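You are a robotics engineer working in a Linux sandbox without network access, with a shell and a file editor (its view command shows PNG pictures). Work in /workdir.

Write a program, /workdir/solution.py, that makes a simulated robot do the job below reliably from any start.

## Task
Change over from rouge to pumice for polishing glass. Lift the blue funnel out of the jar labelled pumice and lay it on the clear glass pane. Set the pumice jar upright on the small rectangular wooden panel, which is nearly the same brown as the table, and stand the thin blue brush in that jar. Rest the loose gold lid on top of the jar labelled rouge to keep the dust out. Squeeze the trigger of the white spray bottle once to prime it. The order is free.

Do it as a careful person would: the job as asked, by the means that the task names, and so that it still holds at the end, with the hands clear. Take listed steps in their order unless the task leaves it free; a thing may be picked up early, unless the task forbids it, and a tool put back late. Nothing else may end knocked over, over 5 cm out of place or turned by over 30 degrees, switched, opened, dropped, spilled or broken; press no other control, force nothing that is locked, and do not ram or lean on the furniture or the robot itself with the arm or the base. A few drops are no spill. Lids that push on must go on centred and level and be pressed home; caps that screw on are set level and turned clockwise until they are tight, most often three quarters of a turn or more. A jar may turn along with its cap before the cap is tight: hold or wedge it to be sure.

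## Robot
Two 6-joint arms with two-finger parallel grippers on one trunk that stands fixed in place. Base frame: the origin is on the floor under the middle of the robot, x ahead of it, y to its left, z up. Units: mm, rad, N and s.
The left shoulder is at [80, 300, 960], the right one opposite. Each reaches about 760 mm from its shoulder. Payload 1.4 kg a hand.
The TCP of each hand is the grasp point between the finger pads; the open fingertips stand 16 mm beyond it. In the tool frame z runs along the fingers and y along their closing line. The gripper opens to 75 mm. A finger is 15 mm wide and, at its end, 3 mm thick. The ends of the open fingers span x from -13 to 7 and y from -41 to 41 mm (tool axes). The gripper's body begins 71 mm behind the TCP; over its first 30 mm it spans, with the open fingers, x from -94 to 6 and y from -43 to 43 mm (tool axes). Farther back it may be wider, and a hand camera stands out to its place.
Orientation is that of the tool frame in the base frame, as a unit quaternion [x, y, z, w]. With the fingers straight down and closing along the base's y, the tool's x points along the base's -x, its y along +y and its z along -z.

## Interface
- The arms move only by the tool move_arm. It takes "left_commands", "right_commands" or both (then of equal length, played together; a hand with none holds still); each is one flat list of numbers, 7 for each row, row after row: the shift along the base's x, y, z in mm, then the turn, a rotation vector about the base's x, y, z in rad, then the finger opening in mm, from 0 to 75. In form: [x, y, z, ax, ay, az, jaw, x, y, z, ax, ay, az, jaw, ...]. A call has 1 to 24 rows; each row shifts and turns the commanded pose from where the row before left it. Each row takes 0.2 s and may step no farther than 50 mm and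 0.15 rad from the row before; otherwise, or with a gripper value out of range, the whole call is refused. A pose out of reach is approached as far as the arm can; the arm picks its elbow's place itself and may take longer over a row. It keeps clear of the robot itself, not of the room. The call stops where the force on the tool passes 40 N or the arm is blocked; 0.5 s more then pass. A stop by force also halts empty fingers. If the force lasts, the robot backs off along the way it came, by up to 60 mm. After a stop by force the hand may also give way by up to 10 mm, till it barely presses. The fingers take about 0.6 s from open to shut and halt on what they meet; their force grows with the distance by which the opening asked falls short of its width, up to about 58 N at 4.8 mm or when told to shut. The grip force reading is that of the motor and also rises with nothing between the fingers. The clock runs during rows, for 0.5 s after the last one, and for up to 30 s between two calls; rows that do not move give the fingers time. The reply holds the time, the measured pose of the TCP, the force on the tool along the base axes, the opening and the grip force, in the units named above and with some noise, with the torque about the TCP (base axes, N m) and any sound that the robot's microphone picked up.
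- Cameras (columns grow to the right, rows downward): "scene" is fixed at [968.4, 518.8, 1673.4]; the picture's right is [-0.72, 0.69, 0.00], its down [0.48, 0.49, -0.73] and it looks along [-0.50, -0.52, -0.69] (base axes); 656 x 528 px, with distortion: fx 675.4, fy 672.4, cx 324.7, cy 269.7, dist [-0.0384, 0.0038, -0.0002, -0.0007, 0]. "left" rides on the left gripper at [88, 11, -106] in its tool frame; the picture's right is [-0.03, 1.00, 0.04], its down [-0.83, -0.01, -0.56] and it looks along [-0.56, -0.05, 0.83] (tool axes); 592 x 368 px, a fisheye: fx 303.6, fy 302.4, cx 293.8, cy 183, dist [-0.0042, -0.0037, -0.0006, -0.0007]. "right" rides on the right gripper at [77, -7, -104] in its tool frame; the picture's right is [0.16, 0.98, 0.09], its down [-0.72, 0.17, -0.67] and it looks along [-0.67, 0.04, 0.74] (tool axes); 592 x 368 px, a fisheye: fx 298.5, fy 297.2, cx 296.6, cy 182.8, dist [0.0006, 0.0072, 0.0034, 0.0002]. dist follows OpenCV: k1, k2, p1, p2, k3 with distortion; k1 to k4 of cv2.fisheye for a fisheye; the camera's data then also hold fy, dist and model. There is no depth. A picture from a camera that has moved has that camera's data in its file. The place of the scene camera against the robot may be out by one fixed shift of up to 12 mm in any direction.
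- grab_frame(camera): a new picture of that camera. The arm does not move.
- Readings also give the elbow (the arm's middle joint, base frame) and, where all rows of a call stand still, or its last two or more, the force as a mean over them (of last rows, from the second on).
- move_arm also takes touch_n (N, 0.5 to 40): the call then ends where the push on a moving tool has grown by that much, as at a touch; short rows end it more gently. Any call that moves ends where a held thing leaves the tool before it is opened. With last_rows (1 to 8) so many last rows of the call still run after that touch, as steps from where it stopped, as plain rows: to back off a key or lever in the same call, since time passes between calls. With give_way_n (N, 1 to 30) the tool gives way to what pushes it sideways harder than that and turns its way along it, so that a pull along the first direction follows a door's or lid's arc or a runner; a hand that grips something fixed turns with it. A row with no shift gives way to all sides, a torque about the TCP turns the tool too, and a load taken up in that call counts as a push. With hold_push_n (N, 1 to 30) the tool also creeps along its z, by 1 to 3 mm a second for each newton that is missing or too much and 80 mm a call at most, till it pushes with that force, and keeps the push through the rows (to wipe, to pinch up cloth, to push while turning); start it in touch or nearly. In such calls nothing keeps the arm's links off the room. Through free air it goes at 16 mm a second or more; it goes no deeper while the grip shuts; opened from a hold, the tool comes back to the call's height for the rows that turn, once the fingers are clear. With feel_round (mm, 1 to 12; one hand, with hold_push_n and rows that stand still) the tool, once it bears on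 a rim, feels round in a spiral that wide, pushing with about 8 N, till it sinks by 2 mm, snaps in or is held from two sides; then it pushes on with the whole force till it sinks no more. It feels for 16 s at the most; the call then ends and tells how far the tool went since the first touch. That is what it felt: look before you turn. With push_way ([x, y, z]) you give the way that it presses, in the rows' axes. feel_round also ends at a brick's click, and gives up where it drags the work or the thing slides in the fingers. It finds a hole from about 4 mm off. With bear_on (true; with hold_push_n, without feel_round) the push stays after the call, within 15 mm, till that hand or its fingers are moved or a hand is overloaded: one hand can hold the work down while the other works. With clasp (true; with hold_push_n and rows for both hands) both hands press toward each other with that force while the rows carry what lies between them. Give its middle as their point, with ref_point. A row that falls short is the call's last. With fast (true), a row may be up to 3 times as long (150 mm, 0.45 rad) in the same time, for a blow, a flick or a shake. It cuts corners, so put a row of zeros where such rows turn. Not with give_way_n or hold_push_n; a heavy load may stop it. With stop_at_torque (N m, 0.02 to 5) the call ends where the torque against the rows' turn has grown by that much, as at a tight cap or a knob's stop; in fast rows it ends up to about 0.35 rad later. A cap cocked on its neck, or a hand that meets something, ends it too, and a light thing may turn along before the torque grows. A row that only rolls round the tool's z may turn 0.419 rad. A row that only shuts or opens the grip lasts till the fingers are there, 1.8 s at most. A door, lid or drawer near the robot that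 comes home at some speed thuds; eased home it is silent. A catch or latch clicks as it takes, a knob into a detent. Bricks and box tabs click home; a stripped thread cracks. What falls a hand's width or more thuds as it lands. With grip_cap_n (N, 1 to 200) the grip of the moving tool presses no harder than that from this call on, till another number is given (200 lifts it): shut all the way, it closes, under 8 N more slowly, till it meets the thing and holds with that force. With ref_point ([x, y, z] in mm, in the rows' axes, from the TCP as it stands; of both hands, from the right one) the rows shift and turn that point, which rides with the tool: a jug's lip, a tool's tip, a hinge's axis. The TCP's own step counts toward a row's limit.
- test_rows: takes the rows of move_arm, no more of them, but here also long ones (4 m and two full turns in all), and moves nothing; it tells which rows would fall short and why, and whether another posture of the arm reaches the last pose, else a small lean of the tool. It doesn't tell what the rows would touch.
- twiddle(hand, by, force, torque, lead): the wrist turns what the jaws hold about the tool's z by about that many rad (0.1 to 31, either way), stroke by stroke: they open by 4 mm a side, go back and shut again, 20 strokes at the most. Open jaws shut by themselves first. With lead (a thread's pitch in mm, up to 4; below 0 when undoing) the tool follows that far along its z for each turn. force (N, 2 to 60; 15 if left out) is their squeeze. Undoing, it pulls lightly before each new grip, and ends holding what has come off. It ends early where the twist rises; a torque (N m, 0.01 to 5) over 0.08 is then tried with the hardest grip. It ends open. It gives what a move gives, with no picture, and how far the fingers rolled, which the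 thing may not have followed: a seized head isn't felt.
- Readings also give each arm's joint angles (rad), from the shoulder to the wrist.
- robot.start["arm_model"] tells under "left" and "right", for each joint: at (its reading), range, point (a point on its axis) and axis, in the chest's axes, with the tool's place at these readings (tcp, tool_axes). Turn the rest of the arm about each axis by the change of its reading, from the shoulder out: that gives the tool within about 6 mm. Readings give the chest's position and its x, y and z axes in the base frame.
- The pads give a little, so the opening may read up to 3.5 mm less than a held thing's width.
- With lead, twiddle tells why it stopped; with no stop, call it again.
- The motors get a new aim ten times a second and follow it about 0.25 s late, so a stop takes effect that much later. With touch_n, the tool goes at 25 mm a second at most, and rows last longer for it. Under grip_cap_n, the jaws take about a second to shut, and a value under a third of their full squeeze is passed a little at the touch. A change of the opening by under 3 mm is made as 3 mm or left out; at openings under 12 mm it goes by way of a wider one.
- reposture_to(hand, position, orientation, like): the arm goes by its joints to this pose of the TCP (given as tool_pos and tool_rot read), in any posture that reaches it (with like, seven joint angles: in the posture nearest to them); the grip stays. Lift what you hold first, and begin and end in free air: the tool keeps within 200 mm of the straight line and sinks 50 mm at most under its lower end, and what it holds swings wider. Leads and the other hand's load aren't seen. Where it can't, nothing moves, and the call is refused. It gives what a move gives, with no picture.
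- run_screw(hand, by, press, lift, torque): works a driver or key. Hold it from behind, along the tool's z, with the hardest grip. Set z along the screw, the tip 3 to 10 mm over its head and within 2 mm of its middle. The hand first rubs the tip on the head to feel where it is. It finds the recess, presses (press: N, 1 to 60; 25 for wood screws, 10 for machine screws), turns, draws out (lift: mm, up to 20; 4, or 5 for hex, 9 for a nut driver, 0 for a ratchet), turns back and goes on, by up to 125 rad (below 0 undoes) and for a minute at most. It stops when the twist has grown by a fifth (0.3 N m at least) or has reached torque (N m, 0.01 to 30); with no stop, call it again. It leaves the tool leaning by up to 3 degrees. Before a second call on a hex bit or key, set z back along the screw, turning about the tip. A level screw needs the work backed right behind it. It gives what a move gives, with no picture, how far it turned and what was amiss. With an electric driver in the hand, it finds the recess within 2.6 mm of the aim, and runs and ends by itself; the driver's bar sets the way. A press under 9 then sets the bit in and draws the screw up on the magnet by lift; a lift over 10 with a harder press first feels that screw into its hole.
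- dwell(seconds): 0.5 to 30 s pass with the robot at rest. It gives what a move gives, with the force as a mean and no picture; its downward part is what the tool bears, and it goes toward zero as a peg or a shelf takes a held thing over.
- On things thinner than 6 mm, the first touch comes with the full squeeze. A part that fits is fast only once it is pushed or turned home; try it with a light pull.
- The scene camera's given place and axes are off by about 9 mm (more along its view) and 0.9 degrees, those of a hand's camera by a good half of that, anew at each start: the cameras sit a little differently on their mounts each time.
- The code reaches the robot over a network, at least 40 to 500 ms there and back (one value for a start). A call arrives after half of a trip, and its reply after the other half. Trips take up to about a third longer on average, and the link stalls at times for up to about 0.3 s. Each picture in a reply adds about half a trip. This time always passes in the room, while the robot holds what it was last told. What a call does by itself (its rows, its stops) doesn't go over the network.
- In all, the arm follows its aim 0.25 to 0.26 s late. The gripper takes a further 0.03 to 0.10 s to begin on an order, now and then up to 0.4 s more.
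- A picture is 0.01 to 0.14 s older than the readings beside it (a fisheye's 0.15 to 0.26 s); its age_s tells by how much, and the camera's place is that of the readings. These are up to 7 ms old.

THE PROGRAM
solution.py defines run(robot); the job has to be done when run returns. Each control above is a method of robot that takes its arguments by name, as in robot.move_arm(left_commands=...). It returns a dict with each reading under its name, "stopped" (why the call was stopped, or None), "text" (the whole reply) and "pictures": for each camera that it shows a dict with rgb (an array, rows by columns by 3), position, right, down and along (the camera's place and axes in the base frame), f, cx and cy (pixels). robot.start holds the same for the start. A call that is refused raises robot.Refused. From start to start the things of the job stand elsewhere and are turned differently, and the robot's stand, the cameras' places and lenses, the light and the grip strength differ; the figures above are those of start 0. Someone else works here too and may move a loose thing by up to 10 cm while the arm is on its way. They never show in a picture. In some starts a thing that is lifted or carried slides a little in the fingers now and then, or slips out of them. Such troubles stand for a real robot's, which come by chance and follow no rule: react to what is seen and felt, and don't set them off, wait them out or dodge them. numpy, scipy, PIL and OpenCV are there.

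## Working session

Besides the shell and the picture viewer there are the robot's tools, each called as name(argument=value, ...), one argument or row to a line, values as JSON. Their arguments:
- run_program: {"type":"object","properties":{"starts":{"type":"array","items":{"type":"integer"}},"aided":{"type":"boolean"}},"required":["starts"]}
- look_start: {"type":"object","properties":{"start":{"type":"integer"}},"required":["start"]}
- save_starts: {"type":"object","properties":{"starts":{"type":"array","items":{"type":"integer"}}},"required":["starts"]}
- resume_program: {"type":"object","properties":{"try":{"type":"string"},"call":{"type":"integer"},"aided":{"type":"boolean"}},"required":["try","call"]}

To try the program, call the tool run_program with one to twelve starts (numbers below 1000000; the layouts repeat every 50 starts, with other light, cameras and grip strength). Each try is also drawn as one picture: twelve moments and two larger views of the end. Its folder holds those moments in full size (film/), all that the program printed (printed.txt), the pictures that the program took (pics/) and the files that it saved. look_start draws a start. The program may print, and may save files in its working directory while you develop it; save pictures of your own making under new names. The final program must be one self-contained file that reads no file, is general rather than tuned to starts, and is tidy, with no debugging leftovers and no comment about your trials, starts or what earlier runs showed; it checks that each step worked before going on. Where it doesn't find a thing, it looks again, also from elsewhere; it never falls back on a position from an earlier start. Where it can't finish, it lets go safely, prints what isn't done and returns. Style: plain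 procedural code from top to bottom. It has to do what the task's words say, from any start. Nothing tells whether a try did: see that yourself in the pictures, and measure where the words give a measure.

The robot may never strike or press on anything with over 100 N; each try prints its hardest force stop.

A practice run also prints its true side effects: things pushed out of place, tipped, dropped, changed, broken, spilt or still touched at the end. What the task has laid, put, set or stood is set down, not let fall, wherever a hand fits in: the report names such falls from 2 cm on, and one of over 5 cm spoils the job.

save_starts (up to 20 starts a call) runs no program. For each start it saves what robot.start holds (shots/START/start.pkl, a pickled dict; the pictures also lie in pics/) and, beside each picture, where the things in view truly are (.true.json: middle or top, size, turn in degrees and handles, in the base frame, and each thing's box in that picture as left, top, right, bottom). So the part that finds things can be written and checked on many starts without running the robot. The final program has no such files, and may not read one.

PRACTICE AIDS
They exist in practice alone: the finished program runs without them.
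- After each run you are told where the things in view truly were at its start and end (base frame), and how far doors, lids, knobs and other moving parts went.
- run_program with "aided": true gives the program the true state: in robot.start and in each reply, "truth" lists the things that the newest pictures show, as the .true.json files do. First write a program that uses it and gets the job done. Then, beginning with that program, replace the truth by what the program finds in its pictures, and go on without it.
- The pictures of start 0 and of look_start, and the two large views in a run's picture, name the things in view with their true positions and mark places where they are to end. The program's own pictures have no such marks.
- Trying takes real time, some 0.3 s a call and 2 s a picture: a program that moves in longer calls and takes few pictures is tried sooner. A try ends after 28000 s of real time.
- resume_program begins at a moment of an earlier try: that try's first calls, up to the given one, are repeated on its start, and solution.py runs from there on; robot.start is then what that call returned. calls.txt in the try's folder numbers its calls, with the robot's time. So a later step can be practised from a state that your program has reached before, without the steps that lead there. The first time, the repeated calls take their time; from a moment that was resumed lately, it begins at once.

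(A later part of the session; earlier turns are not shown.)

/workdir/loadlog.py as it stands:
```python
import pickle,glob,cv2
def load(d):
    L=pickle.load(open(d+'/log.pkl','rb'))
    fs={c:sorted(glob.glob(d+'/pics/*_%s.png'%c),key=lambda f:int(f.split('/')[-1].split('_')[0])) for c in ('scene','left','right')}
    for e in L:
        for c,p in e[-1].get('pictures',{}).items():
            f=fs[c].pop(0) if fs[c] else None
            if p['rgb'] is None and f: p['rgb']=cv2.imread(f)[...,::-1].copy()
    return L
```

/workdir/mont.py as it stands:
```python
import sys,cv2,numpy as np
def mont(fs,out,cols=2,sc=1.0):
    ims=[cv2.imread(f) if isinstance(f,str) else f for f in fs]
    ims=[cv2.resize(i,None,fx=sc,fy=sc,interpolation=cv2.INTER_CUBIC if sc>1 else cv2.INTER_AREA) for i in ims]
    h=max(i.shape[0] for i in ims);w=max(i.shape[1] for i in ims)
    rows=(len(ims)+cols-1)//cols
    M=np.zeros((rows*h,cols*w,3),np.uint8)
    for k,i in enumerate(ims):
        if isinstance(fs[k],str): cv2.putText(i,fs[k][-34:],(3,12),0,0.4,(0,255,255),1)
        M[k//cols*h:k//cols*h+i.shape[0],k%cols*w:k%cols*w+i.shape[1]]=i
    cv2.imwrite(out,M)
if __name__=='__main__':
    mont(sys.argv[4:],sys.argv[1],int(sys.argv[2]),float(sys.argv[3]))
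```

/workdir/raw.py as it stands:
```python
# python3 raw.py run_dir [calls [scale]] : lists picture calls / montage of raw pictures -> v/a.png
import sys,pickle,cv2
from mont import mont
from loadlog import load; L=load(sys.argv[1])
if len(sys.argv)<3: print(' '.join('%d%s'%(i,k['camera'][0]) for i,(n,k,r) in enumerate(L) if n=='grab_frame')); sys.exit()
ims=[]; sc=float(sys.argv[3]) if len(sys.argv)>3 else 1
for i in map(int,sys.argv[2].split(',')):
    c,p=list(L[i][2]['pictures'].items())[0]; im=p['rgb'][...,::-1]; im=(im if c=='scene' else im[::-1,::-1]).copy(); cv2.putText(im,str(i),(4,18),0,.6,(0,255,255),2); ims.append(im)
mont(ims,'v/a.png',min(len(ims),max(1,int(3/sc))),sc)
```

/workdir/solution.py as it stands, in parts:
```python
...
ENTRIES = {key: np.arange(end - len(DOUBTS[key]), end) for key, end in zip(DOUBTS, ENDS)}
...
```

```bash
cd /workdir; sed 's/,\? play \[[^]]*\]//' runs/012_start7/dbg.txt | tail -n +6 | cut -c1-170 | grep -v "^ *saw$"
```

```text
 17 grip lid 0.10 right [0.28 0.29 1.6 0.63 -0.02 0.04]
      saw brush -0.06, LID 0.36 [473.7 -184.7 0.04]
      saw LID 0.37 [473.6 -184.4 0.05]
 32 lower [8.9 9.0 9.5 6.5 4.4 1.7]
 33 shut lid 46.40
 35 line up lid [-49.7 250.3 54.4 -0.00 -0.00 0.52]
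      saw LID 0.35 [5.3 0.25 17.6], ROUGE JAR 0.30 [421.3 66.8 -0.08]
 37 line up lid [-0.01 -0.49 -14.2 -0.01 0.03 -0.00]
 39 ease [0.68 -2.5 -33.4] tilt 0.5 true [3, 0, -33] 1
 41 ease [1.9 -1.1 -27.1] tilt 0.5 true [4, 1, -27] 2
 43 ease [1.5 -1.6 -25.2] tilt 0.4 true [3, 1, -25] 2
 45 ease [0.15 0.10 -21.6] tilt 0.6 true [2, 2, -21] 2
 47 ease [-0.31 -0.33 -19.5] tilt 0.7 true [2, 2, -19] 2
 49 ease [0.20 0.33 -15.7] tilt 0.9 true [2, 2, -15] 2
 51 ease [-0.40 -0.57 -13.5] tilt 0.8 true [1, 1, -13] 2
 53 ease [-0.96 -0.83 -9.4] tilt 0.9 true [1, 1, -9] 2
 55 ease [-0.57 -1.0 -6.9] tilt 0.8 true [1, 1, -6] 2
 57 ease [-0.09 -0.29 -5.7] tilt 0.9 true [1, 1, -5] 2
 61 lower [5.7 3.1 1.6 1.2 1.3]
 61 seated lid 1.30
      saw LID 0.44 [419.8 64.1 69.7]
 65 in place lid [-2.7 -2.4 0.78] 0.04
 65 trouble the lid is not in its place
 65 grip lid 1.09 right [0.81 0.42 1.2 0.76 -0.02 0.04]
      saw LID 0.42 [419.5 64.2 69.5]
      saw rouge jar -0.03, LID 0.42 [419.4 64.1 69.4]
 78 lower [11.5 9.7 10.9 6.8 3.6 -0.44]
 79 shut lid 46.40
 81 line up lid [4.2 3.2 -14.5 -0.01 0.02 -0.00]
      saw LID 0.27 [6.1 0.06 15.2], ROUGE JAR -0.20 [422.3 66.4 -0.10]
      saw LID 0.14 [6.4 0.05 14.9], ROUGE JAR -0.06 [422.3 66.4 -0.10]
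 87 found rouge jar 0 [422.3 66.4 -0.10]
 92 found rouge jar 0 [422.3 66.4 -0.10]
104 found rouge jar 0 [422.3 66.4 -0.10]
104 trouble the rouge jar is not found
105 line up lid [1.2 -0.72 -1.6 0.05 -0.05 -0.00]
      saw LID 0.25 [6.3 -0.23 14.7], ROUGE JAR -0.20 [422.3 66.4 -0.10]
      saw LID 0.21 [6.6 -0.27 14.4], ROUGE JAR -0.07 [422.3 66.4 -0.11]
115 found rouge jar 0 [422.3 66.4 -0.11]
120 found rouge jar 0 [422.3 66.4 -0.11]
133 found rouge jar 0 [422.3 66.4 -0.11]
133 trouble the rouge jar is not found
144 lower [14.1 10.3 8.8 8.0 3.1 2.0 0.06 0.41 0.05]
147 grip bottle 0.00 right [0.11 0.26 1.7 -0.45 0.22 0.04]
      saw BOTTLE 0.16 [628.7 -212.6 0.05]
      saw BOTTLE 0.15 [629.3 -211.9 0.07]
161 shut bottle 52.40
      saw BOTTLE 0.16 [627.3 -212.5 0.09]
166 grip funnel 0.13 left [-0.32 0.26 1.8 -0.28 -0.05 0.00]
      saw FUNNEL 0.20 [562.8 121.4 25.0]
      saw FUNNEL 0.19 [562.8 121.7 24.9]
178 shut funnel 15.60
180 line up funnel [168.6 -2.2 -71.7 0.01 0.01 -0.12]
      saw FUNNEL 0.19 [106.8 -0.02 21.0], PANE 0.00 [731.4 120.6 -0.24]
      saw FUNNEL 0.42 [107.2 -0.18 20.4], PANE 0.43 [731.6 120.3 -0.24]
185 line up funnel [3.2 3.9 -16.2 0.02 -0.01 -0.00]
196 lower [16.1 12.9 11.5 10.7 5.5 3.7 2.5 0.58 -0.51 -0.08 -0.52]
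196 seated funnel -0.52
      saw FUNNEL 0.20 [735.7 120.4 4.9]
200 in place funnel [4.1 0.59 0.13] 0.02
200 grip pumice jar 0.15 left [-0.32 0.51 1.4 0.46 -0.05 0.01]
      saw PUMICE JAR 0.40 [561.9 121.8 -0.03]
      saw PUMICE JAR 0.37 [561.9 121.8 -0.05]
207 shut pumice jar 55.50
209 line up pumice jar [0.37 163.3 -13.9 -0.00 -0.01 0.31]
      saw PUMICE JAR 0.21 [32.5 -0.08 28.7], PANEL 0.08 [562.1 282.7 0.10]
      saw PUMICE JAR 0.13 [33.4 -0.04 27.4], PANEL 0.35 [562.5 282.4 0.10]
213 line up pumice jar [7.1 1.3 -4.8 0.00 -0.07 -0.00]
      saw PUMICE JAR 0.21 [34.5 0.03 29.1], PANEL 0.12 [562.4 282.6 0.10]
      saw PUMICE JAR 0.15 [35.3 0.05 28.0], PANEL 0.33 [562.5 282.4 0.09]
220 line up pumice jar [0.38 1.0 4.8 -0.02 -0.00 0.00]
224 lower [17.2 16.7 15.6 14.3 14.8]
224 seated pumice jar 14.83
224 trouble the pumice jar does not go down
227 line up pumice jar [-1.8 0.12 -0.77 0.00 0.00 0.00]
      saw PUMICE JAR 0.24 [34.5 -0.05 29.1], PANEL 0.11 [562.7 282.4 0.10]
      saw PUMICE JAR 0.15 [35.1 -0.05 28.1], PANEL 0.34 [562.6 282.4 0.09]
230 line up pumice jar [-1.6 -0.48 -0.68 0.01 0.00 0.00]
242 lower [13.8 12.9 8.8 7.3 5.0 1.7 -0.08 -0.60 -0.78 -0.48]
242 seated pumice jar -0.48
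      saw PUMICE JAR 0.33 [566.6 282.2 9.6]
245 in place pumice jar [4.1 -0.06 -0.44] 0.01
245 grip brush 0.44 left [0.20 0.65 1.0 1.3 0.08 -0.61]
      saw BRUSH 0.25 [478.6 377.8 4.7]
      saw BRUSH 0.20 [478.7 378.2 4.7]
257 lower [10.8 9.1 6.9 3.9 1.1 0.75 0.64 0.53]
258 shut brush 7.20
260 line up brush [102.6 -94.6 149.9 0.54 -1.3 -0.72]
      saw BRUSH 0.27 [-0.83 0.07 14.7], PUMICE JAR 0.00 [566.9 282.3 10.0]
      saw BRUSH 0.26 [0.57 0.18 11.9], PUMICE JAR 0.32 [567.5 282.3 9.6]
265 line up brush [-1.5 -2.7 -4.5 -0.00 -0.03 -0.02]
277 lower [11.3 8.6 5.7 4.5 2.1 1.1 0.99 0.91]
277 seated brush 0.91
      saw BRUSH -0.04 [575.8 282.3 125.5]
      saw BRUSH -0.09 [593.1 278.4 114.1] MOVED 0.24
282 in place brush [-23.7 -2.1 -1.2] 0.45
282 in place pumice jar [6.0 0.23 -0.68] 0.00
287 in place lid [0.77 -1.1 1.3] 0.03
287 in place funnel [1.6 -0.69 0.05] 0.01
287 in place brush [-23.4 1.2 0.20] 0.45
287 end cpu 123.47
```

```bash
cd /workdir; for s in 0 3 6; do echo == $s; grep -E "ease|seated lid|in place lid" runs/012_start$s/dbg.txt | cut -c1-150 | head -32; done; python3 raw.py runs/012_start7 | cut -c1-200; python3 ov.py runs/012_start7 41,51,65,83 2 c
```

```text
== 0
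 36 ease [-1.7 -0.04 -29.9] tilt 0.3 true [0, 0, -29] 1 play [-1.7 0.1 -0.2 -0.1 0.2 0.1 -0.10]
 38 ease [-2.0 -0.23 -28.3] tilt 0.3 true [-1, 0, -27] 1 play [-2.1 -0.1 -0.2 -0.2 0.2 0.2 -0.10]
 40 ease [0.39 0.01 -21.9] tilt 0.8 true [1, 0, -21] 1 play [-1.8 -0.0 -0.2 -0.1 0.2 0.2 -0.10]
 42 ease [-0.16 -0.23 -20.5] tilt 0.8 true [1, 0, -20] 1 play [-1.8 0.0 -0.2 -0.2 0.3 0.3 -0.10]
 44 ease [-0.76 -0.45 -19.1] tilt 0.7 true [0, 0, -18] 1 play [-1.9 -0.0 -0.2 -0.2 0.3 0.2 -0.10]
 46 ease [-0.24 -0.23 -14.1] tilt 0.9 true [1, 0, -13] 1 play [-1.5 -0.1 -0.1 -0.3 0.3 0.2 -0.10]
 48 ease [-0.07 -0.21 -11.3] tilt 0.9 true [1, 0, -10] 2 play [-1.4 0.0 -0.1 -0.2 0.3 0.3 -0.20]
 50 ease [-0.36 -0.31 -7.8] tilt 0.7 true [1, 0, -7] 1 play [-1.4 -0.1 -0.1 -0.2 0.3 0.3 -0.20]
 52 ease [-0.45 -0.37 -5.8] tilt 0.8 true [1, 0, -5] 1 play [-1.6 -0.1 -0.2 -0.2 0.3 0.3 -0.10]
 56 seated lid 0.77
 60 in place lid [0.57 0.24 0.97] 0.02
== 3
 43 ease [0.85 0.41 -30.1] tilt 1.0 true [3, 0, -29] 1 play [-1.1 -0.0 -0.1 -0.1 -0.3 -0.4 0.20]
 45 ease [-0.35 0.13 -29.7] tilt 0.9 true [2, -1, -29] 1 play [-0.9 -0.0 -0.1 -0.0 -0.2 -0.6 0.10]
 47 ease [-0.78 0.23 -29.0] tilt 1.0 true [1, -1, -28] 1 play [-1.1 0.0 -0.2 -0.0 -0.1 -0.6 0.00]
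 49 ease [-0.09 0.05 -26.1] tilt 1.8 true [2, -1, -25] 1 play [-1.1 0.1 -0.2 0.0 -0.0 -0.7 -0.00]
 51 ease [0.14 -0.05 -23.5] tilt 0.9 true [2, -1, -23] 1 play [-0.9 -0.0 -0.1 -0.0 -0.0 -0.8 -0.00]
 53 ease [0.69 -0.26 -21.2] tilt 0.9 true [2, -1, -20] 1 play [-1.1 0.0 -0.2 -0.1 -0.1 -0.8 -0.00]
 55 ease [-0.26 0.02 -19.7] tilt 1.2 true [1, -1, -19] 1 play [-1. 0.1 -0.2 -0.0 0.0 -0.7 -0.20]
 57 ease [-0.24 -0.07 -17.7] tilt 1.3 true [2, -1, -17] 1 play [-0.9 0.1 -0.2 -0.1 -0.1 -0.7 -0.10]
 59 ease [0.46 -0.21 -14.3] tilt 1.2 true [2, -1, -13] 1 play [-0.9 0.1 -0.2 -0.1 -0.2 -0.7 -0.10]
 61 ease [0.29 -0.27 -12.4] tilt 1.1 true [2, -1, -11] 1 play [-1. 0.1 -0.3 -0.1 -0.1 -0.7 -0.30]
 63 ease [-0.30 -0.01 -11.4] tilt 1.3 true [1, -1, -10] 1 play [-0.7 0.0 -0.2 -0.2 -0.1 -0.7 -0.30]
 65 ease [-0.44 -0.05 -9.7] tilt 1.5 true [1, -1, -9] 0 play [-0.8 0.0 -0.2 -0.2 0.0 -0.7 -0.30]
 67 ease [-0.87 0.16 -7.1] tilt 1.7 true [1, 0, -6] 0 play [-0.6 -0.0 -0.2 -0.2 0.1 -0.7 -0.30]
 69 ease [-0.72 0.11 -7.1] tilt 1.7 true [1, 0, -6] 0 play [-0.6 -0.1 -0.2 -0.2 0.1 -0.7 -0.20]
 71 ease [-0.65 0.15 -4.5] tilt 1.8 true [1, 0, -3] 0 play [-0.6 0.0 -0.2 -0.2 0.2 -0.6 -0.30]
 75 seated lid 1.01
 79 in place lid [1.7 -0.81 0.48] 0.03
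177 in place lid [0.96 -0.55 0.67] 0.02
== 6
 40 ease [0.55 0.13 -31.3] tilt 0.1 true [1, 0, -30] 1 play [-1. 0.1 0.0 -0.3 0.3 0.1 0.10]
 42 ease [0.43 0.08 -31.3] tilt 0.2 true [0, 0, -30] 1 play [-1.1 0.2 0.0 -0.3 0.4 0.0 0.10]
 44 ease [-0.90 -0.30 -30.7] tilt 0.2 true [-1, -1, -29] 1 play [-1.2 0.1 0.0 -0.3 0.4 0.0 0.10]
 46 ease [0.56 0.07 -24.3] tilt 0.3 true [0, 0, -23] 1 play [-1.2 0.1 0.1 -0.3 0.4 0.1 0.20]
 48 ease [-0.27 -0.17 -23.7] tilt 0.3 true [-1, -1, -23] 1 play [-1.2 0.1 0.1 -0.3 0.4 0.1 0.30]
 50 ease [-0.27 -0.48 -19.0] tilt 0.2 true [0, -1, -18] 1 play [-1.2 0.1 0.1 -0.3 0.4 0.1 0.40]
 52 ease [-0.42 -0.66 -18.1] tilt 0.2 true [0, -1, -17] 1 play [-1.1 0.1 0.1 -0.4 0.4 0.3 0.30]
 54 ease [-0.20 -0.48 -14.1] tilt 0.2 true [0, -1, -13] 2 play [-0.7 0.1 0.1 -0.3 0.4 0.3 0.30]
 56 ease [-0.92 -0.72 -9.9] tilt 0.3 true [0, -1, -9] 2 play [-0.4 0.2 0.1 -0.2 0.4 0.5 0.20]
 58 ease [-0.77 -0.71 -8.3] tilt 0.5 true [1, 0, -7] 2 play [-0.1 0.3 0.2 -0.2 0.4 0.7 0.20]
 60 ease [-0.59 -0.63 -8.2] tilt 0.4 true [1, 0, -7] 2 play [0.0 0.3 0.2 -0.2 0.4 0.8 0.20]
 62 ease [-0.35 -0.59 -5.4] tilt 0.4 true [1, 0, -4] 2 play [-0.2 0.3 0.1 -0.2 0.4 0.9 0.20]
 66 seated lid 1.80
 70 in place lid [-0.23 0.03 1.4] 0.03
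230 in place lid [-10.3 -4.7 0.65] 0.05
4l 6l 8r 10r 12l 15r 17s 20r 22r 37r 39r 41r 43r 45r 47r 49r 51r 53r 55r 57r 65r 67r 71r 83r 84s 85s 86l 87r 89l 91l 92s 94l 97l 100l 102l 104s 111r 112s 113s 114l 115r 117l 119l 120s 122l 125l 128l 1
```

View /workdir/v/a.png

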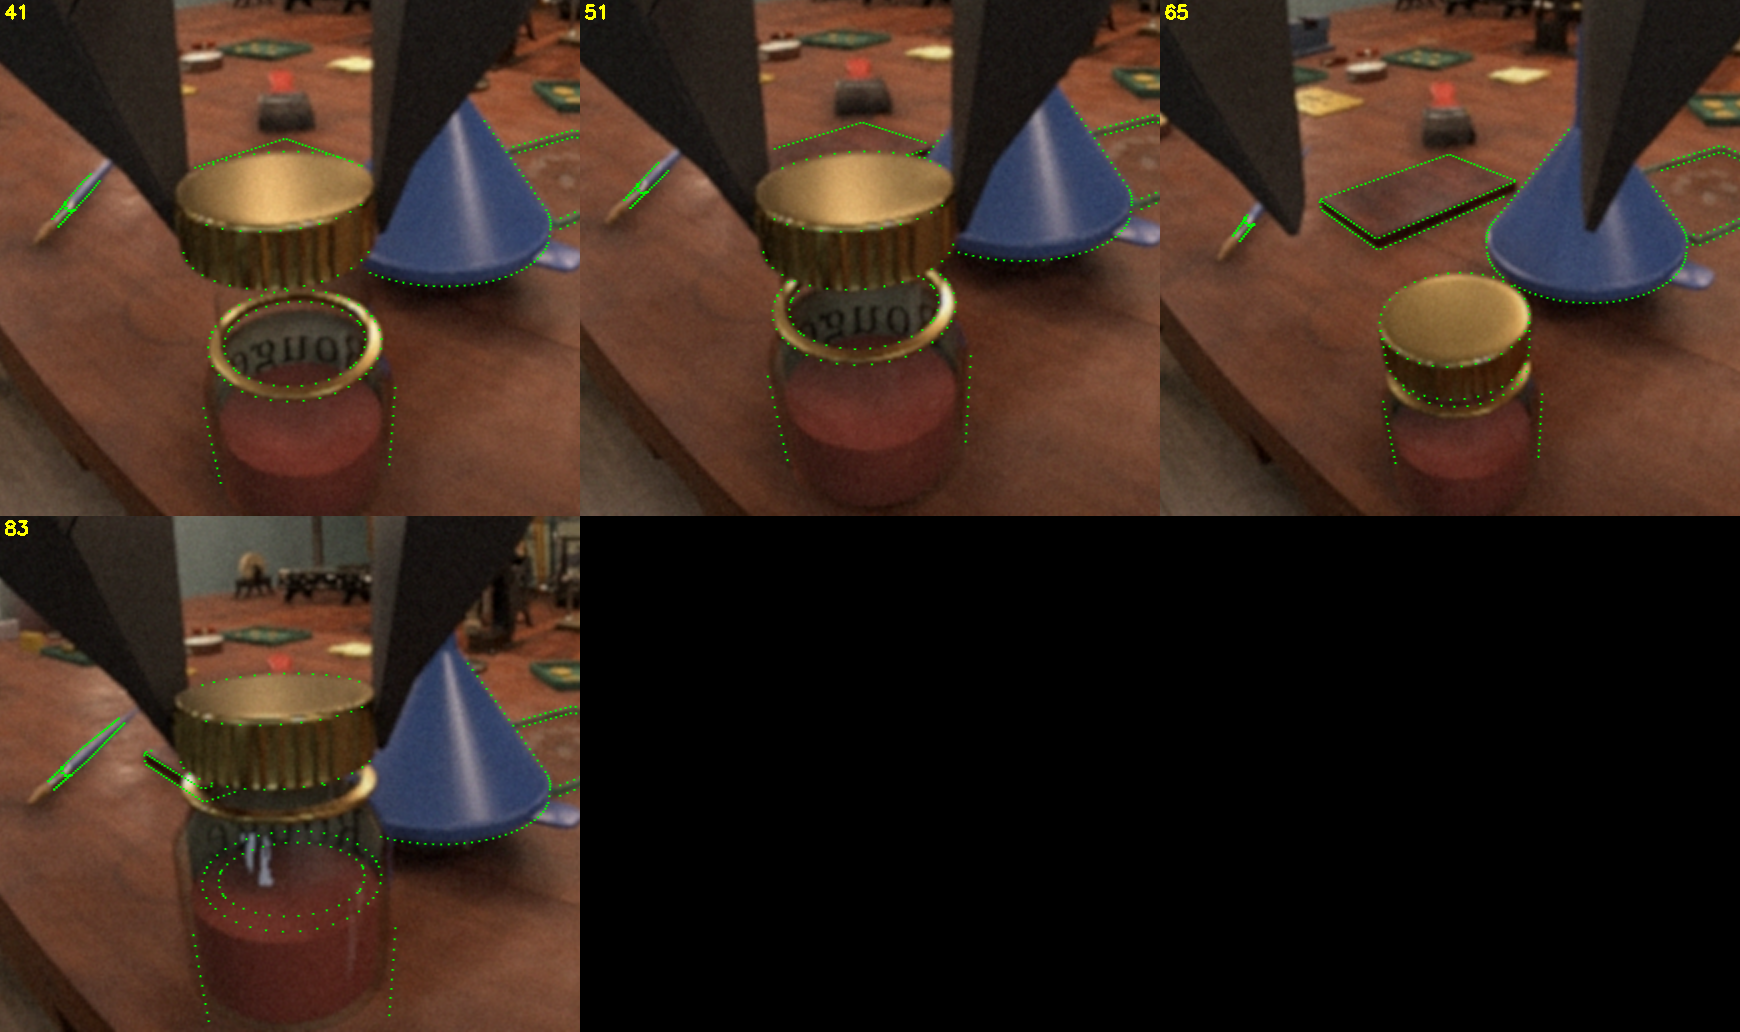

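```bash
cd /workdir; sed 's/,\? play \[[^]]*\]//' runs/012_start6/dbg.txt | awk '/grip funnel/{f=1} f' | cut -c1-170 | grep -v "^ *saw$" | grep -v "lower" | head -62; cat > tt.py <<'E'
# truth changes of named things over a run
import sys,pickle
L=pickle.load(open(sys.argv[1]+'/log.pkl','rb'))
for n in sys.argv[2:]:
    last=None; out=[]
    for i,(_,k,r) in enumerate(L):
        for t in r.get('truth',[]):
            if t['name']==n and r.get('pictures'):
                v=(*map(int,t['centre']),t.get('yaw'),t.get('tilt'))
                if v!=last: out.append('%d:%s'%(i,v))
                last=v
    print(n,' '.join(out))
E
python3 tt.py runs/012_start6 "jar of rouge" "art brush"; python3 - <<'E'
import pickle
exec(open('runs/012_start6/solution.py').read())
for s in (0,3,6,7):
    S=pickle.load(open('runs/012_start%d/snaps.pkl'%s,'rb')); x=S[min(i for i in S if i>48)]['x']; print(s,x[ENTRIES['lid'][6]].round(4),x[ENTRIES['rouge jar'][6]].round(4))
E
```

```text
 94 grip funnel 0.66 right [0.51 0.55 1.5 -0.35 0.02 -0.02]
      saw FUNNEL 0.09 [592.3 7.7 25.7]
      saw FUNNEL 0.07 [591.8 7.9 25.8]
101 shut funnel 15.60
103 line up funnel [155.5 -53.0 -68.8 0.00 0.00 -0.17]
      saw FUNNEL 0.11 [106.8 -1.4 11.7], PANE 0.00 [745.2 -42.6 -0.22]
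      saw FUNNEL 0.45 [108.3 -1.3 11.7], PANE 0.45 [745.1 -41.6 -0.25]
107 line up funnel [5.2 -2.6 -16.6 0.01 0.02 -0.00]
117 seated funnel 0.08
      saw FUNNEL 0.11 [748.3 -41.5 6.2]
121 in place funnel [3.2 -0.28 1.4] 0.01
121 grip pumice jar 0.45 left [-0.42 0.81 0.83 0.68 -0.42 0.33]
      saw PUMICE JAR 0.38 [593.2 5.7 -0.01]
      saw PUMICE JAR 0.28 [593.6 4.5 0.01]
136 shut pumice jar 54.10
137 line up pumice jar [52.7 180.8 -14.4 0.00 -0.02 0.76]
138 trouble the left arm stopped: stopped in row 6 (left hand): the held thing left the tool; the commanded pose is now the measured one
147 found pumice jar 0.56 [592.1 58.9 0.02]
147 grip pumice jar 0.15 left [-0.42 0.65 1.1 0.47 -0.04 -0.04]
      saw rouge jar -0.07, PUMICE JAR 0.31 [591.4 59.4 -0.04]
      saw PUMICE JAR 0.29 [590.7 59.8 -0.07]
163 shut pumice jar 55.40
166 line up pumice jar [52.1 129.8 -15.2 0.00 -0.00 0.24]
      saw PUMICE JAR 0.27 [32.6 0.37 29.6], PANEL 0.22 [643.0 188.4 0.01]
      saw lid -0.26 MOVED 0.86 [567.7 -150.6 949.5], PUMICE JAR 0.00 [32.6 0.36 29.6], PANEL 0.36 [643.0 188.2 0.00]
170 line up pumice jar [12.3 2.4 -2.8 0.01 0.02 0.01]
      saw PUMICE JAR 0.28 [31.5 0.09 30.6], PANEL 0.21 [642.7 188.1 0.01]
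      saw PUMICE JAR 0.00 [31.5 0.08 30.6], PANEL 0.36 [642.9 188.0 0.01]
174 line up pumice jar [-3.4 2.4 -0.64 0.00 0.02 0.00]
187 seated pumice jar 2.02
      saw rouge jar -0.07, PUMICE JAR 0.31 [645.7 186.9 9.8]
191 in place pumice jar [2.6 -1.5 -0.19] 0.01
191 grip brush 0.88 left [-0.56 0.74 0.91 1.3 0.01 1.3]
      saw BRUSH 0.44 [505.8 81.0 4.6]
      saw BRUSH 0.43 [505.6 80.8 4.6]
203 shut brush 6.80
204 line up brush [155.5 101.7 151.0 -1.4 -0.61 1.2]
      saw BRUSH 0.23 [0.63 0.10 14.2], PUMICE JAR 0.00 [645.7 187.0 9.9]
      saw BRUSH 0.22 [2.6 -0.00 13.0], PUMICE JAR 0.33 [644.8 187.0 10.1]
209 line up brush [3.7 2.6 -13.5 -0.01 -0.01 0.01]
      saw BRUSH 0.22 [1.3 0.06 12.9], PUMICE JAR 0.00 [644.8 187.1 10.1]
      saw BRUSH 0.23 [2.4 0.01 12.8], PUMICE JAR 0.35 [644.4 187.1 10.1]
214 line up brush [-0.81 1.1 1.2 0.01 0.00 -0.00]
220 seated brush 6.33
      saw BRUSH -0.01 [652.5 186.5 131.3]
      saw rouge jar -0.06, BRUSH -0.11 [643.4 283.1 4.7] MOVED 0.24
225 trouble the brush is not in its place
225 in place pumice jar [0.68 -0.79 -0.02] 0.01
225 grip brush inf
225 trouble no hand can take the brush to the pumice jar
225 grip brush inf
225 trouble no hand can take the brush to the pumice jar
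230 in place lid [-10.3 -4.7 0.65] 0.05
230 grip lid 1.12 right [0.27 0.56 1.0 0.88 0.02 -0.03]
      saw brush -0.14, LID 0.35 [568.3 -150.6 69.7]
      saw brush -0.14, LID 0.34 [568.6 -150.9 69.8]
241 shut lid 46.20
242 line up lid [14.7 6.2 -11.8 -0.01 0.00 0.00]
      saw brush -0.13 MOVED 0.20 [684.6 208.2 994.3], LID 0.29 [5.2 -0.68 12.8], ROUGE JAR -0.18 [578.2 -145.7 -0.08]
      saw LID 0.16 [4.7 -0.64 12.9], ROUGE JAR -0.02 [578.3 -145.5 -0.08]
248 found rouge jar 0 [578.3 -145.5 -0.08]
253 found rouge jar 0 [578.3 -145.5 -0.08]
jar of rouge 0:(579, -148, 921, 50.0, 0) 62:(579, -148, 922, 50.0, 0) 70:(577, -149, 921, 50.0, 0) 121:(567, -156, 922, 71.0, 3) 126:(567, -154, 921, 72.0, 0) 244:(575, -150, 961, 72.0, 2) 271:(578, -148, 949, 72.0, 1) 335:(568, -153, 921, 71.0, 0) 352:(571, -150, 954, 60.0, 3) 378:(577, -147, 951, 60.0, 1) 440:(569, -151, 921, 72.0, 0)
art brush 0:(506, 77, 887, 73.0, 0) 207:(666, 176, 1110, 168.0, 79) 212:(671, 178, 1095, 170.0, 80) 224:(669, 178, 998, 166.0, 66)
0 -0.003 0.0063
3 -0.0019 0.0056
6 0.0032 0.0069
7 -0.0016 0.0078
```

```bash
cd /workdir; python3 raw.py runs/012_start6 | tr ' ' '\n' | awk '$0+0>205 && $0+0<232' | tr '\n' ' '; python3 ov.py runs/012_start6 212,213,224,225,228,229 1
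```

```text
207l 208s 209r 212l 213s 214r 224l 225s 228s 229l 230r 
```

View /workdir/v/a.png

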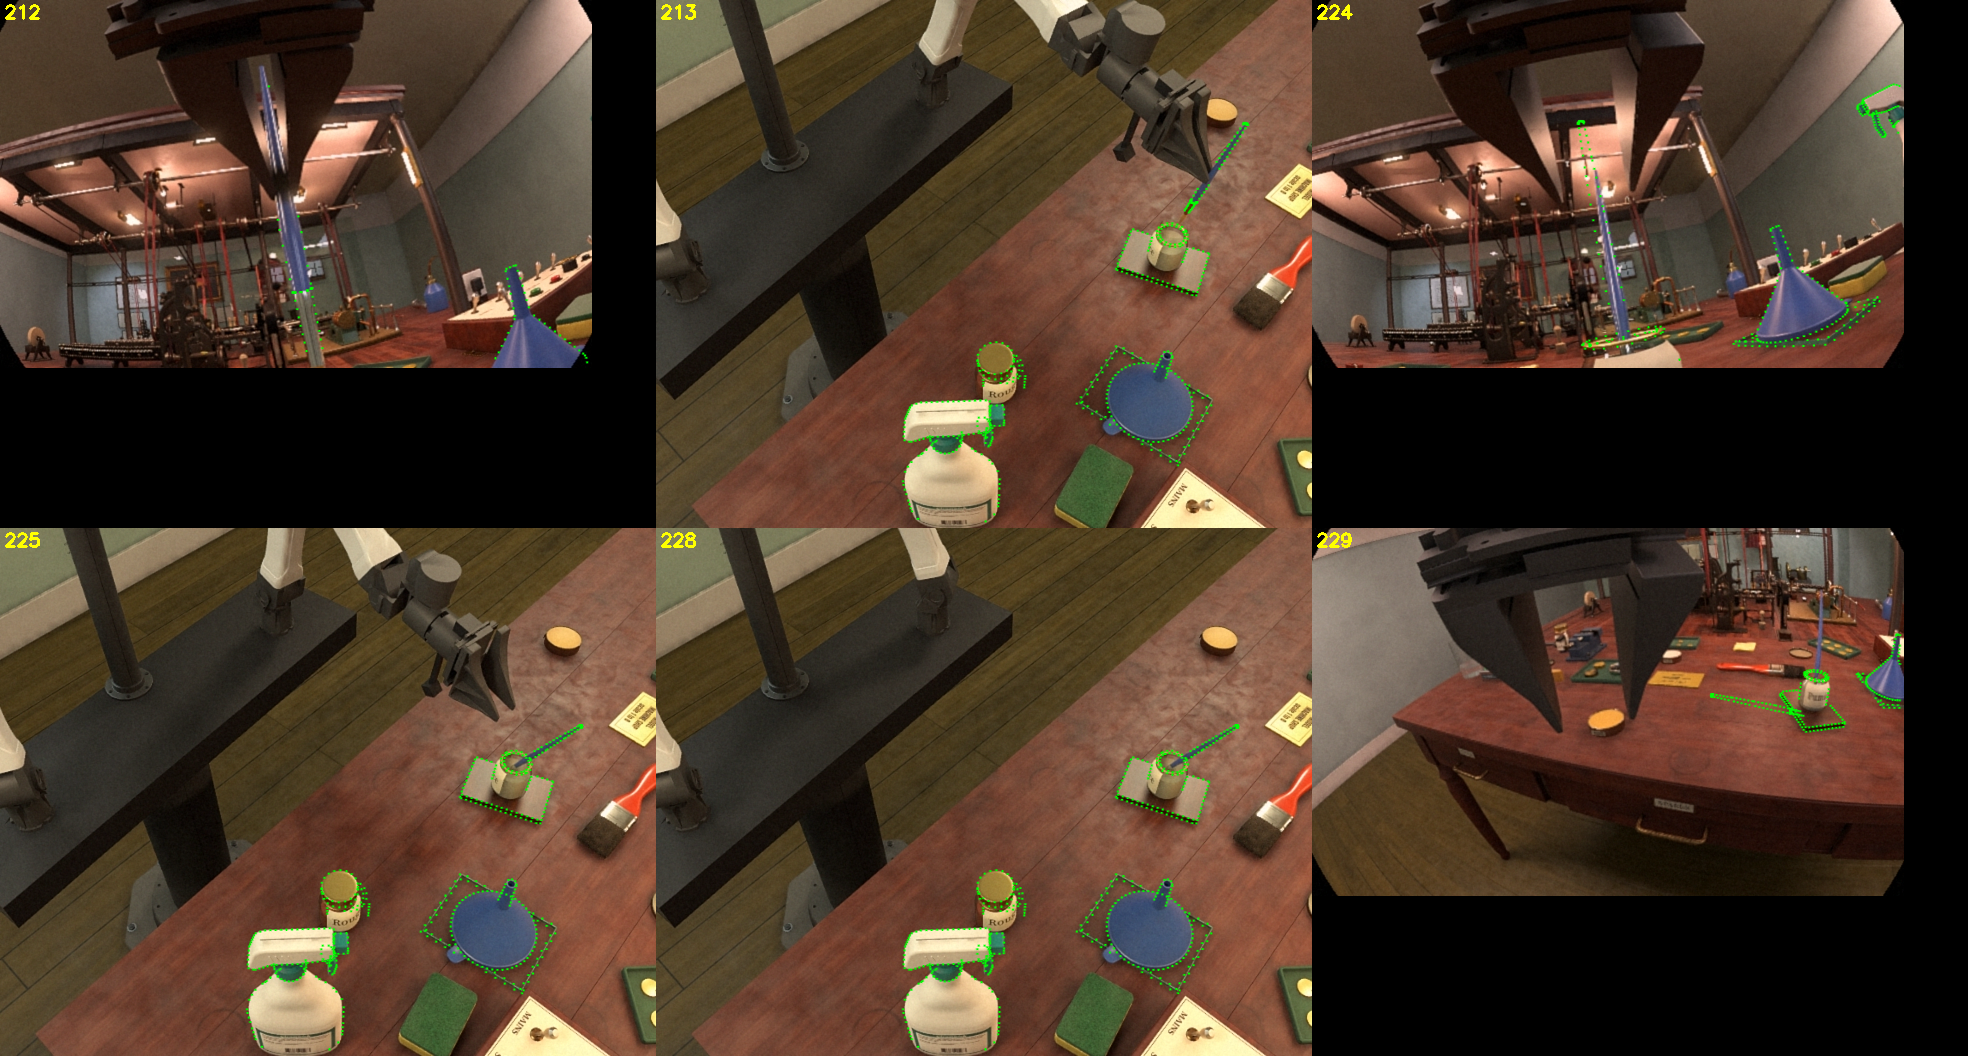

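```bash
cd /workdir; cat build.sh; wc -l src/*; cat src/a_base.py src/b_shapes.py
```

```text
cd /workdir
if [ "$1" = dev ]; then cat src/[a-f]_*.py src/z_dev.py > solution.py; cp solution.py dev.py
else cat src/[a-f]_*.py | grep -v '^ *DEBUG(' > solution.py; fi
python3 -c "import ast;ast.parse(open('solution.py').read())"; wc -l solution.py
  120 src/a_base.py
  107 src/b_shapes.py
  413 src/c_vision.py
  179 src/d_motion.py
   87 src/e_look.py
  426 src/f_job.py
   62 src/z_dev.py
 1394 total
"""Change over from rouge to pumice: funnel to the pane, jar to the panel, brush in, lid on, one squeeze.

Every thing is known by its outline. One Kalman filter holds the places of the things together with the errors of
the cameras and of the arms, and each picture refines it. Units are mm, rad and N. A pose is a 4 x 4 matrix.
"""
from itertools import product
from types import SimpleNamespace

import cv2
import numpy as np
from scipy.spatial import cKDTree
from scipy.spatial.transform import Rotation

HANDS = {'left': 1, 'right': -1}
UP = np.array([0.0, 0.0, 1.0])


# ---------------------------------------------------------------- geometry

def length(v):
    return np.linalg.norm(v, axis=-1)


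def unit(v):
    v = np.asarray(v, float)
    return v / np.maximum(length(v), 1e-12)[..., None]


def pose(shift=(0, 0, 0), turn=(0, 0, 0)):
    result = np.eye(4)
    result[:3, :3] = cv2.Rodrigues(np.array(turn, float))[0]
    result[:3, 3] = shift
    return result


def carry(frame, points):
    return np.asarray(points, float) @ frame[:3, :3].T + frame[:3, 3]


def difference(start, end):
    """The shift and the rotation vector that lead from one pose to another, in base axes."""
    return np.r_[end[:3, 3] - start[:3, 3], Rotation.from_matrix(end[:3, :3] @ start[:3, :3].T).as_rotvec()]


def advance(start, step):
    result = pose(turn=step[3:]) @ start
    result[:3, 3] = start[:3, 3] + step[:3]
    return result


def tool_at(point, heading, pitch):
    """A tool pose whose fingers lean from straight down by pitch, towards heading, and close level."""
    return pose(point, heading * UP) @ pose(turn=(0, np.pi - pitch, 0))


def bearing(v):
    return np.arctan2(v[1], v[0])


# ---------------------------------------------------------------- the arms
# Joints are: yaw, shoulder (from upright), elbow (from straight), wrist pitch, swing and roll.

def read_arm(model, chest):
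    points, axes = np.array(model['point']) + chest, unit(model['axis'])
    tool = pose(np.array(model['tcp']) + chest)
    tool[:3, :3] = np.array(model['tool_axes']).T
    wrist = points[6] + axes[6] * ((points[5] - points[6]) @ axes[6])
    links = np.diff([points[1], points[3], points[4], wrist], axis=0)
    arm = SimpleNamespace(base=np.r_[points[0, :2], points[1, 2]], links=length(links),
                          offset=(points[1] - points[0]) @ np.cross(axes[1], UP),
                          wrist=carry(np.linalg.inv(tool), wrist))
    used = [0, 1, 3, 4, 5, 6]
    sense = np.sign((axes[used] * [UP, axes[1], axes[1], axes[1], np.cross(links[2], axes[1]), tool[:3, 2]]).sum(1))
    limits = (np.array(model['range']).T - model['at'])[:, used] * sense + inverse(arm, tool)
    arm.low, arm.high = limits.min(0) + 0.02, limits.max(0) - 0.02
    arm.low[2] = 0.1
    return arm


def inverse(arm, tool):
    """The joints for a tool pose. The elbow comes out straight where the pose is out of reach."""
    reach = carry(tool, arm.wrist) - arm.base
    yaw = bearing(reach)
    x, y, z = (pose(turn=-yaw * UP) @ tool)[:3, :3].T
    pitch = (np.arctan2(z[0], z[2]) + 1) % (2 * np.pi) - 1
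    under = np.array([np.cos(pitch), 0, -np.sin(pitch)])
    upper, fore, last = arm.links
    out, up = length(reach[:2]) - arm.offset - last * np.sin(pitch), reach[2] - last * np.cos(pitch)
    elbow = np.arccos(np.clip((out ** 2 + up ** 2 - upper ** 2 - fore ** 2) / (2 * upper * fore), -1, 1))
    shoulder = np.arctan2(out, up) - np.arctan2(fore * np.sin(elbow), upper + fore * np.cos(elbow))
    return np.array([yaw, shoulder, elbow, pitch - shoulder - elbow, np.arcsin(np.clip(z[1], -1, 1)),
                     np.arctan2(-y @ under, x @ under)])


def skeleton(arm, joints):
    """Where the elbow, the end of the forearm and the wrist are."""
    ahead = np.array([np.cos(joints[0]), np.sin(joints[0]), 0])
    slopes = np.cumsum(joints[1:4])[:, None]
    links = arm.links[:, None] * (np.sin(slopes) * ahead + np.cos(slopes) * UP)
    return arm.base + arm.offset * ahead + np.cumsum(links, axis=0)


def forward(arm, joints):
    return (pose(skeleton(arm, joints)[2], joints[0] * UP) @ pose(turn=(0, joints[1:4].sum(), 0))
            @ pose(turn=(-joints[4], 0, 0)) @ pose(turn=joints[5] * UP) @ pose(-arm.wrist))


def within_reach(arm, joints):
    return bool(np.all((joints >= arm.low) & (joints <= arm.high)))


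def arm_errors(arm, errors, joints):
    """What the motors don't read: the joints' offsets and sag, and the misplacement of the arm's foot."""
    elbow, fore, wrist = np.cumsum(arm.links * np.sin(np.cumsum(joints[1:4]))) / 1000
    hand = wrist + 0.046 * np.sin(joints[1:4].sum()) - 0.044 * np.cos(joints[1:4].sum())
    load = 1.2 * (hand - np.array([0, elbow, fore])) + [1.1 * elbow + 0.5 * fore, 0.5 * (fore - elbow), 0]
    shift = errors[9:12] + [240 * errors[3], -70 * errors[4], 0]
    return errors[:6] + np.r_[0, errors[6:9] * load, 0, 0], pose(arm.base + shift, errors[12:]) @ pose(-arm.base)


# ---------------------------------------------------------------- the shapes
# A kind of edge is told by how the picture changes from outside to inside, and by the colour inside.
# Columns 0 to 3 weigh the change: of light either way, to more light, to green from red, to blue from green.
# Columns 4 to 6 weigh the same two tints inside, plus a constant. Column 7 is how well the shape is known.

BLUE, GOLD, FOLD, GREEN, TEAL, WHITE, WOOD, GREY, GLASS, UNSEEN = range(10)
EDGE_KINDS = np.float32([[0.3, 0, 0.4, 1, 0, 25, 2, 0.2],
                         [0.6, 0.1, 0.6, -1.2, 0, -18, -3.6, 0.1],
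                         [0.8, 0.2, 0, 0, 0, 0, 9, 0.4],
                         [0.15, 0, 1.5, 0, 20, -20, 3, 0.5],
                         [0.3, 0, 1, 0, 15, 0, 2, 0.4],
                         [0.4, 0.4, 0.5, 0, 10, 10, 7, 1],
                         [1.6, 0, 0, 0, -24, 12, -1.8, 0.3],
                         [0.6, -0.2, 0.6, 0, 0, 0, 9, 0.1],
                         [1, 0, 0.3, 0, 0, 0, 9, 1.5]])


def loft(rings, kind, fold=(0, UNSEEN), spacing=4):
    """Samples of the edges of the surface through some rings.

    A row holds the point, the piece of edge, the normals of its two faces, its kind as part of the outline
    and its kind where both faces are in view. fold gives the ring that shows in the latter way, and its kind.
    """
    ring = np.asarray(rings, float)
    onward = np.roll(ring, -1, 1)
    faces = unit(np.cross(onward[1:] - ring[:-1], ring[1:] - onward[:-1]))
    edges = []
    for i, j in np.ndindex(faces.shape[:2]):
        if faces[i, j] @ faces[i, j - 1] < 0.99999:
            edges.append((ring[i, j], ring[i + 1, j], faces[i, j], faces[i, j - 1], UNSEEN))
        if i and (ring[i + 1, j] - ring[i, j]) @ faces[i - 1, j] < 0:
            edges.append((ring[i, j], onward[i, j], faces[i, j], faces[i - 1, j], fold[1] if i == fold[0] else UNSEEN))
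    samples = []
    for a, b, face, other, shows in edges:
        n = max(1, round(length(b - a) / spacing))
        samples += [[*(a + (b - a) * (k + 0.5) / n), *((b - a) / n), *face, *other, kind, shows] for k in range(n)]
    return np.array(samples)


def lathe(profile, kind, sides=36, **options):
    """A round part from (radius, z) pairs, or an oval one from (x radius, y radius, z)."""
    a = np.arange(sides) * 2 * np.pi / sides
    return loft([np.c_[p[0] * np.cos(a), p[-2] * np.sin(a), np.full(sides, p[-1])] for p in profile], kind, **options)


def oblong(profile, kind, **options):
    return loft([[(x, y, z), (-x, y, z), (-x, -y, z), (x, -y, z)] for x, y, z in profile], kind, **options)


def slab(corners, half_width, kind):
    """A part of even width along y, from its (x, z) corners."""
    corners = np.array(corners, float)
    along = unit(np.roll(corners, -1, 0) - corners) + unit(corners - np.roll(corners, 1, 0))
    inset = corners + 0.1 * along[:, ::-1] * [-1, 1]
    rings = zip((inset, corners, corners, inset), np.array([1, 1, -1, -1]) * half_width)
    return loft([np.insert(ring, 1, y, axis=1) for ring, y in rings], kind, spacing=2.5)


def shape(*parts):
    """The edges that can be seen, and a thin cloud of points on each part for keeping clear of it."""
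    edges = np.concatenate(parts)
    clouds = [part[np.unique(np.round(part[:, :3] / 8), axis=0, return_index=True)[1], :3] for part in parts]
    return SimpleNamespace(edges=edges[edges[:, 12] != UNSEEN], parts=clouds, cloud=np.concatenate(clouds),
                           middle=(edges[:, :3].min(0) + edges[:, :3].max(0)) / 2)


JAR = shape(lathe([(21.6 + 2.2 * np.cos(a), 62.6 + 1.6 * np.sin(a)) for a in np.arange(10) * np.pi / 4], GOLD),
            lathe([(28.1, 8), (28.1, 48)], GLASS),
            lathe([(0, 0), (27, 0), (28, 55), (21, 62), (21, 78), (0, 78)], UNSEEN))
SHAPES = {
    'funnel': shape(lathe([(0, 0), (57.7, 0), (57.7, 5.7), (8.2, 72.7)], BLUE),
                    lathe([(8.2, 72.7), (5.9, 124.2), (0, 124.2)], BLUE, 16)),
    'rouge jar': JAR,
    'pumice jar': JAR,
    'lid': shape(lathe([(0, 0), (23.6, 0), (23.6, 14), (0, 14)], GOLD, fold=(2, FOLD))),
    # Only the ends of the handle and the ferrule tell where the brush lies along its length, so they count manifold.
    'brush': shape(lathe([(2.3, -112.3), (3.3, -70), (4.1, -25), (5, 20), (4.2, 52)], BLUE, 12),
                   lathe([(0, -112.3), (2.3, -112.3), (2.3, -112.2)], BLUE, 8).repeat(7, 0),
                   lathe([(4.2, 52), (4.2, 52.1), (0, 52.1)], BLUE, 8).repeat(7, 0),
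                   lathe([(3.9, 54), (3.3, 80)], WHITE, 12).repeat(2, 0),
                   lathe([(3.3, 80), (4, 92), (1, 112)], UNSEEN, 12)),
    'pane': shape(oblong([(72, 52.2, 0), (76.2, 56.4, 0), (76.2, 56.4, 4.3), (72, 52.2, 4.3), (72, 52.2, 0),
                          (76.2, 56.4, 0)], GREEN, spacing=7)),
    'panel': shape(oblong([(0, 0, 0), (64.6, 42.4, 0), (64.6, 42.4, 8.8), (0, 0, 8.8)], WOOD, fold=(2, FOLD))),
    'bottle': shape(lathe([(0, 0, 0), (51, 26.6, 0), (53.9, 29.6, 6), (54.4, 32.4, 50), (54.5, 31.9, 95),
                           (48.6, 29, 114), (37.6, 23.5, 134), (25.9, 21, 156)], WHITE, spacing=7),
                    lathe([(25.9, 21, 156), (17.4, 171), (13.9, 183), (13.9, 203)], WHITE, spacing=7),
                    lathe([(15.75, 205.2), (15.8, 205.4), (15.8, 221.5)], TEAL, 24, spacing=2.5, fold=(1, TEAL)),
                    slab([(38.9, 199), (42.8, 199), (45.8, 218.2), (39.8, 239.5), (31.3, 239.5), (40.5, 218.2)],
                         6.1, TEAL),
                    slab([(43.4, 248.8), (56.4, 248.8), (56.4, 264.2), (43.4, 264.2)], 6.7, TEAL),
                    slab([(-33.6, 222.4), (-15.1, 233.8), (10, 235.7), (43.4, 245), (43.4, 267), (-22.4, 263.5),
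                          (-31.4, 256.8), (-39.7, 227.6)], 10.8, WHITE)),
}
FINGER = loft([[(front, thick, z), (back, thick, z), (back, 0, z), (front, 0, z)] for front, back, thick, z in [
    (7.9, -45.4, 17.6, -40), (7.6, -39, 14.5, -32), (7, -28, 7.3, -14), (6.5, -19.3, 4.8, 0), (6.1, -9.2, 3, 12),
    (6, -5.2, 2.3, 16), (1, 0, 1, 16.01)]], GREY, spacing=3)


def finger_edges(gap):
    one = FINGER.copy()
    one[:, 1] += gap / 2 + 0.7
    other = one.copy()
    other[:, 1:12:3] *= -1
    return np.r_[one, other]
```

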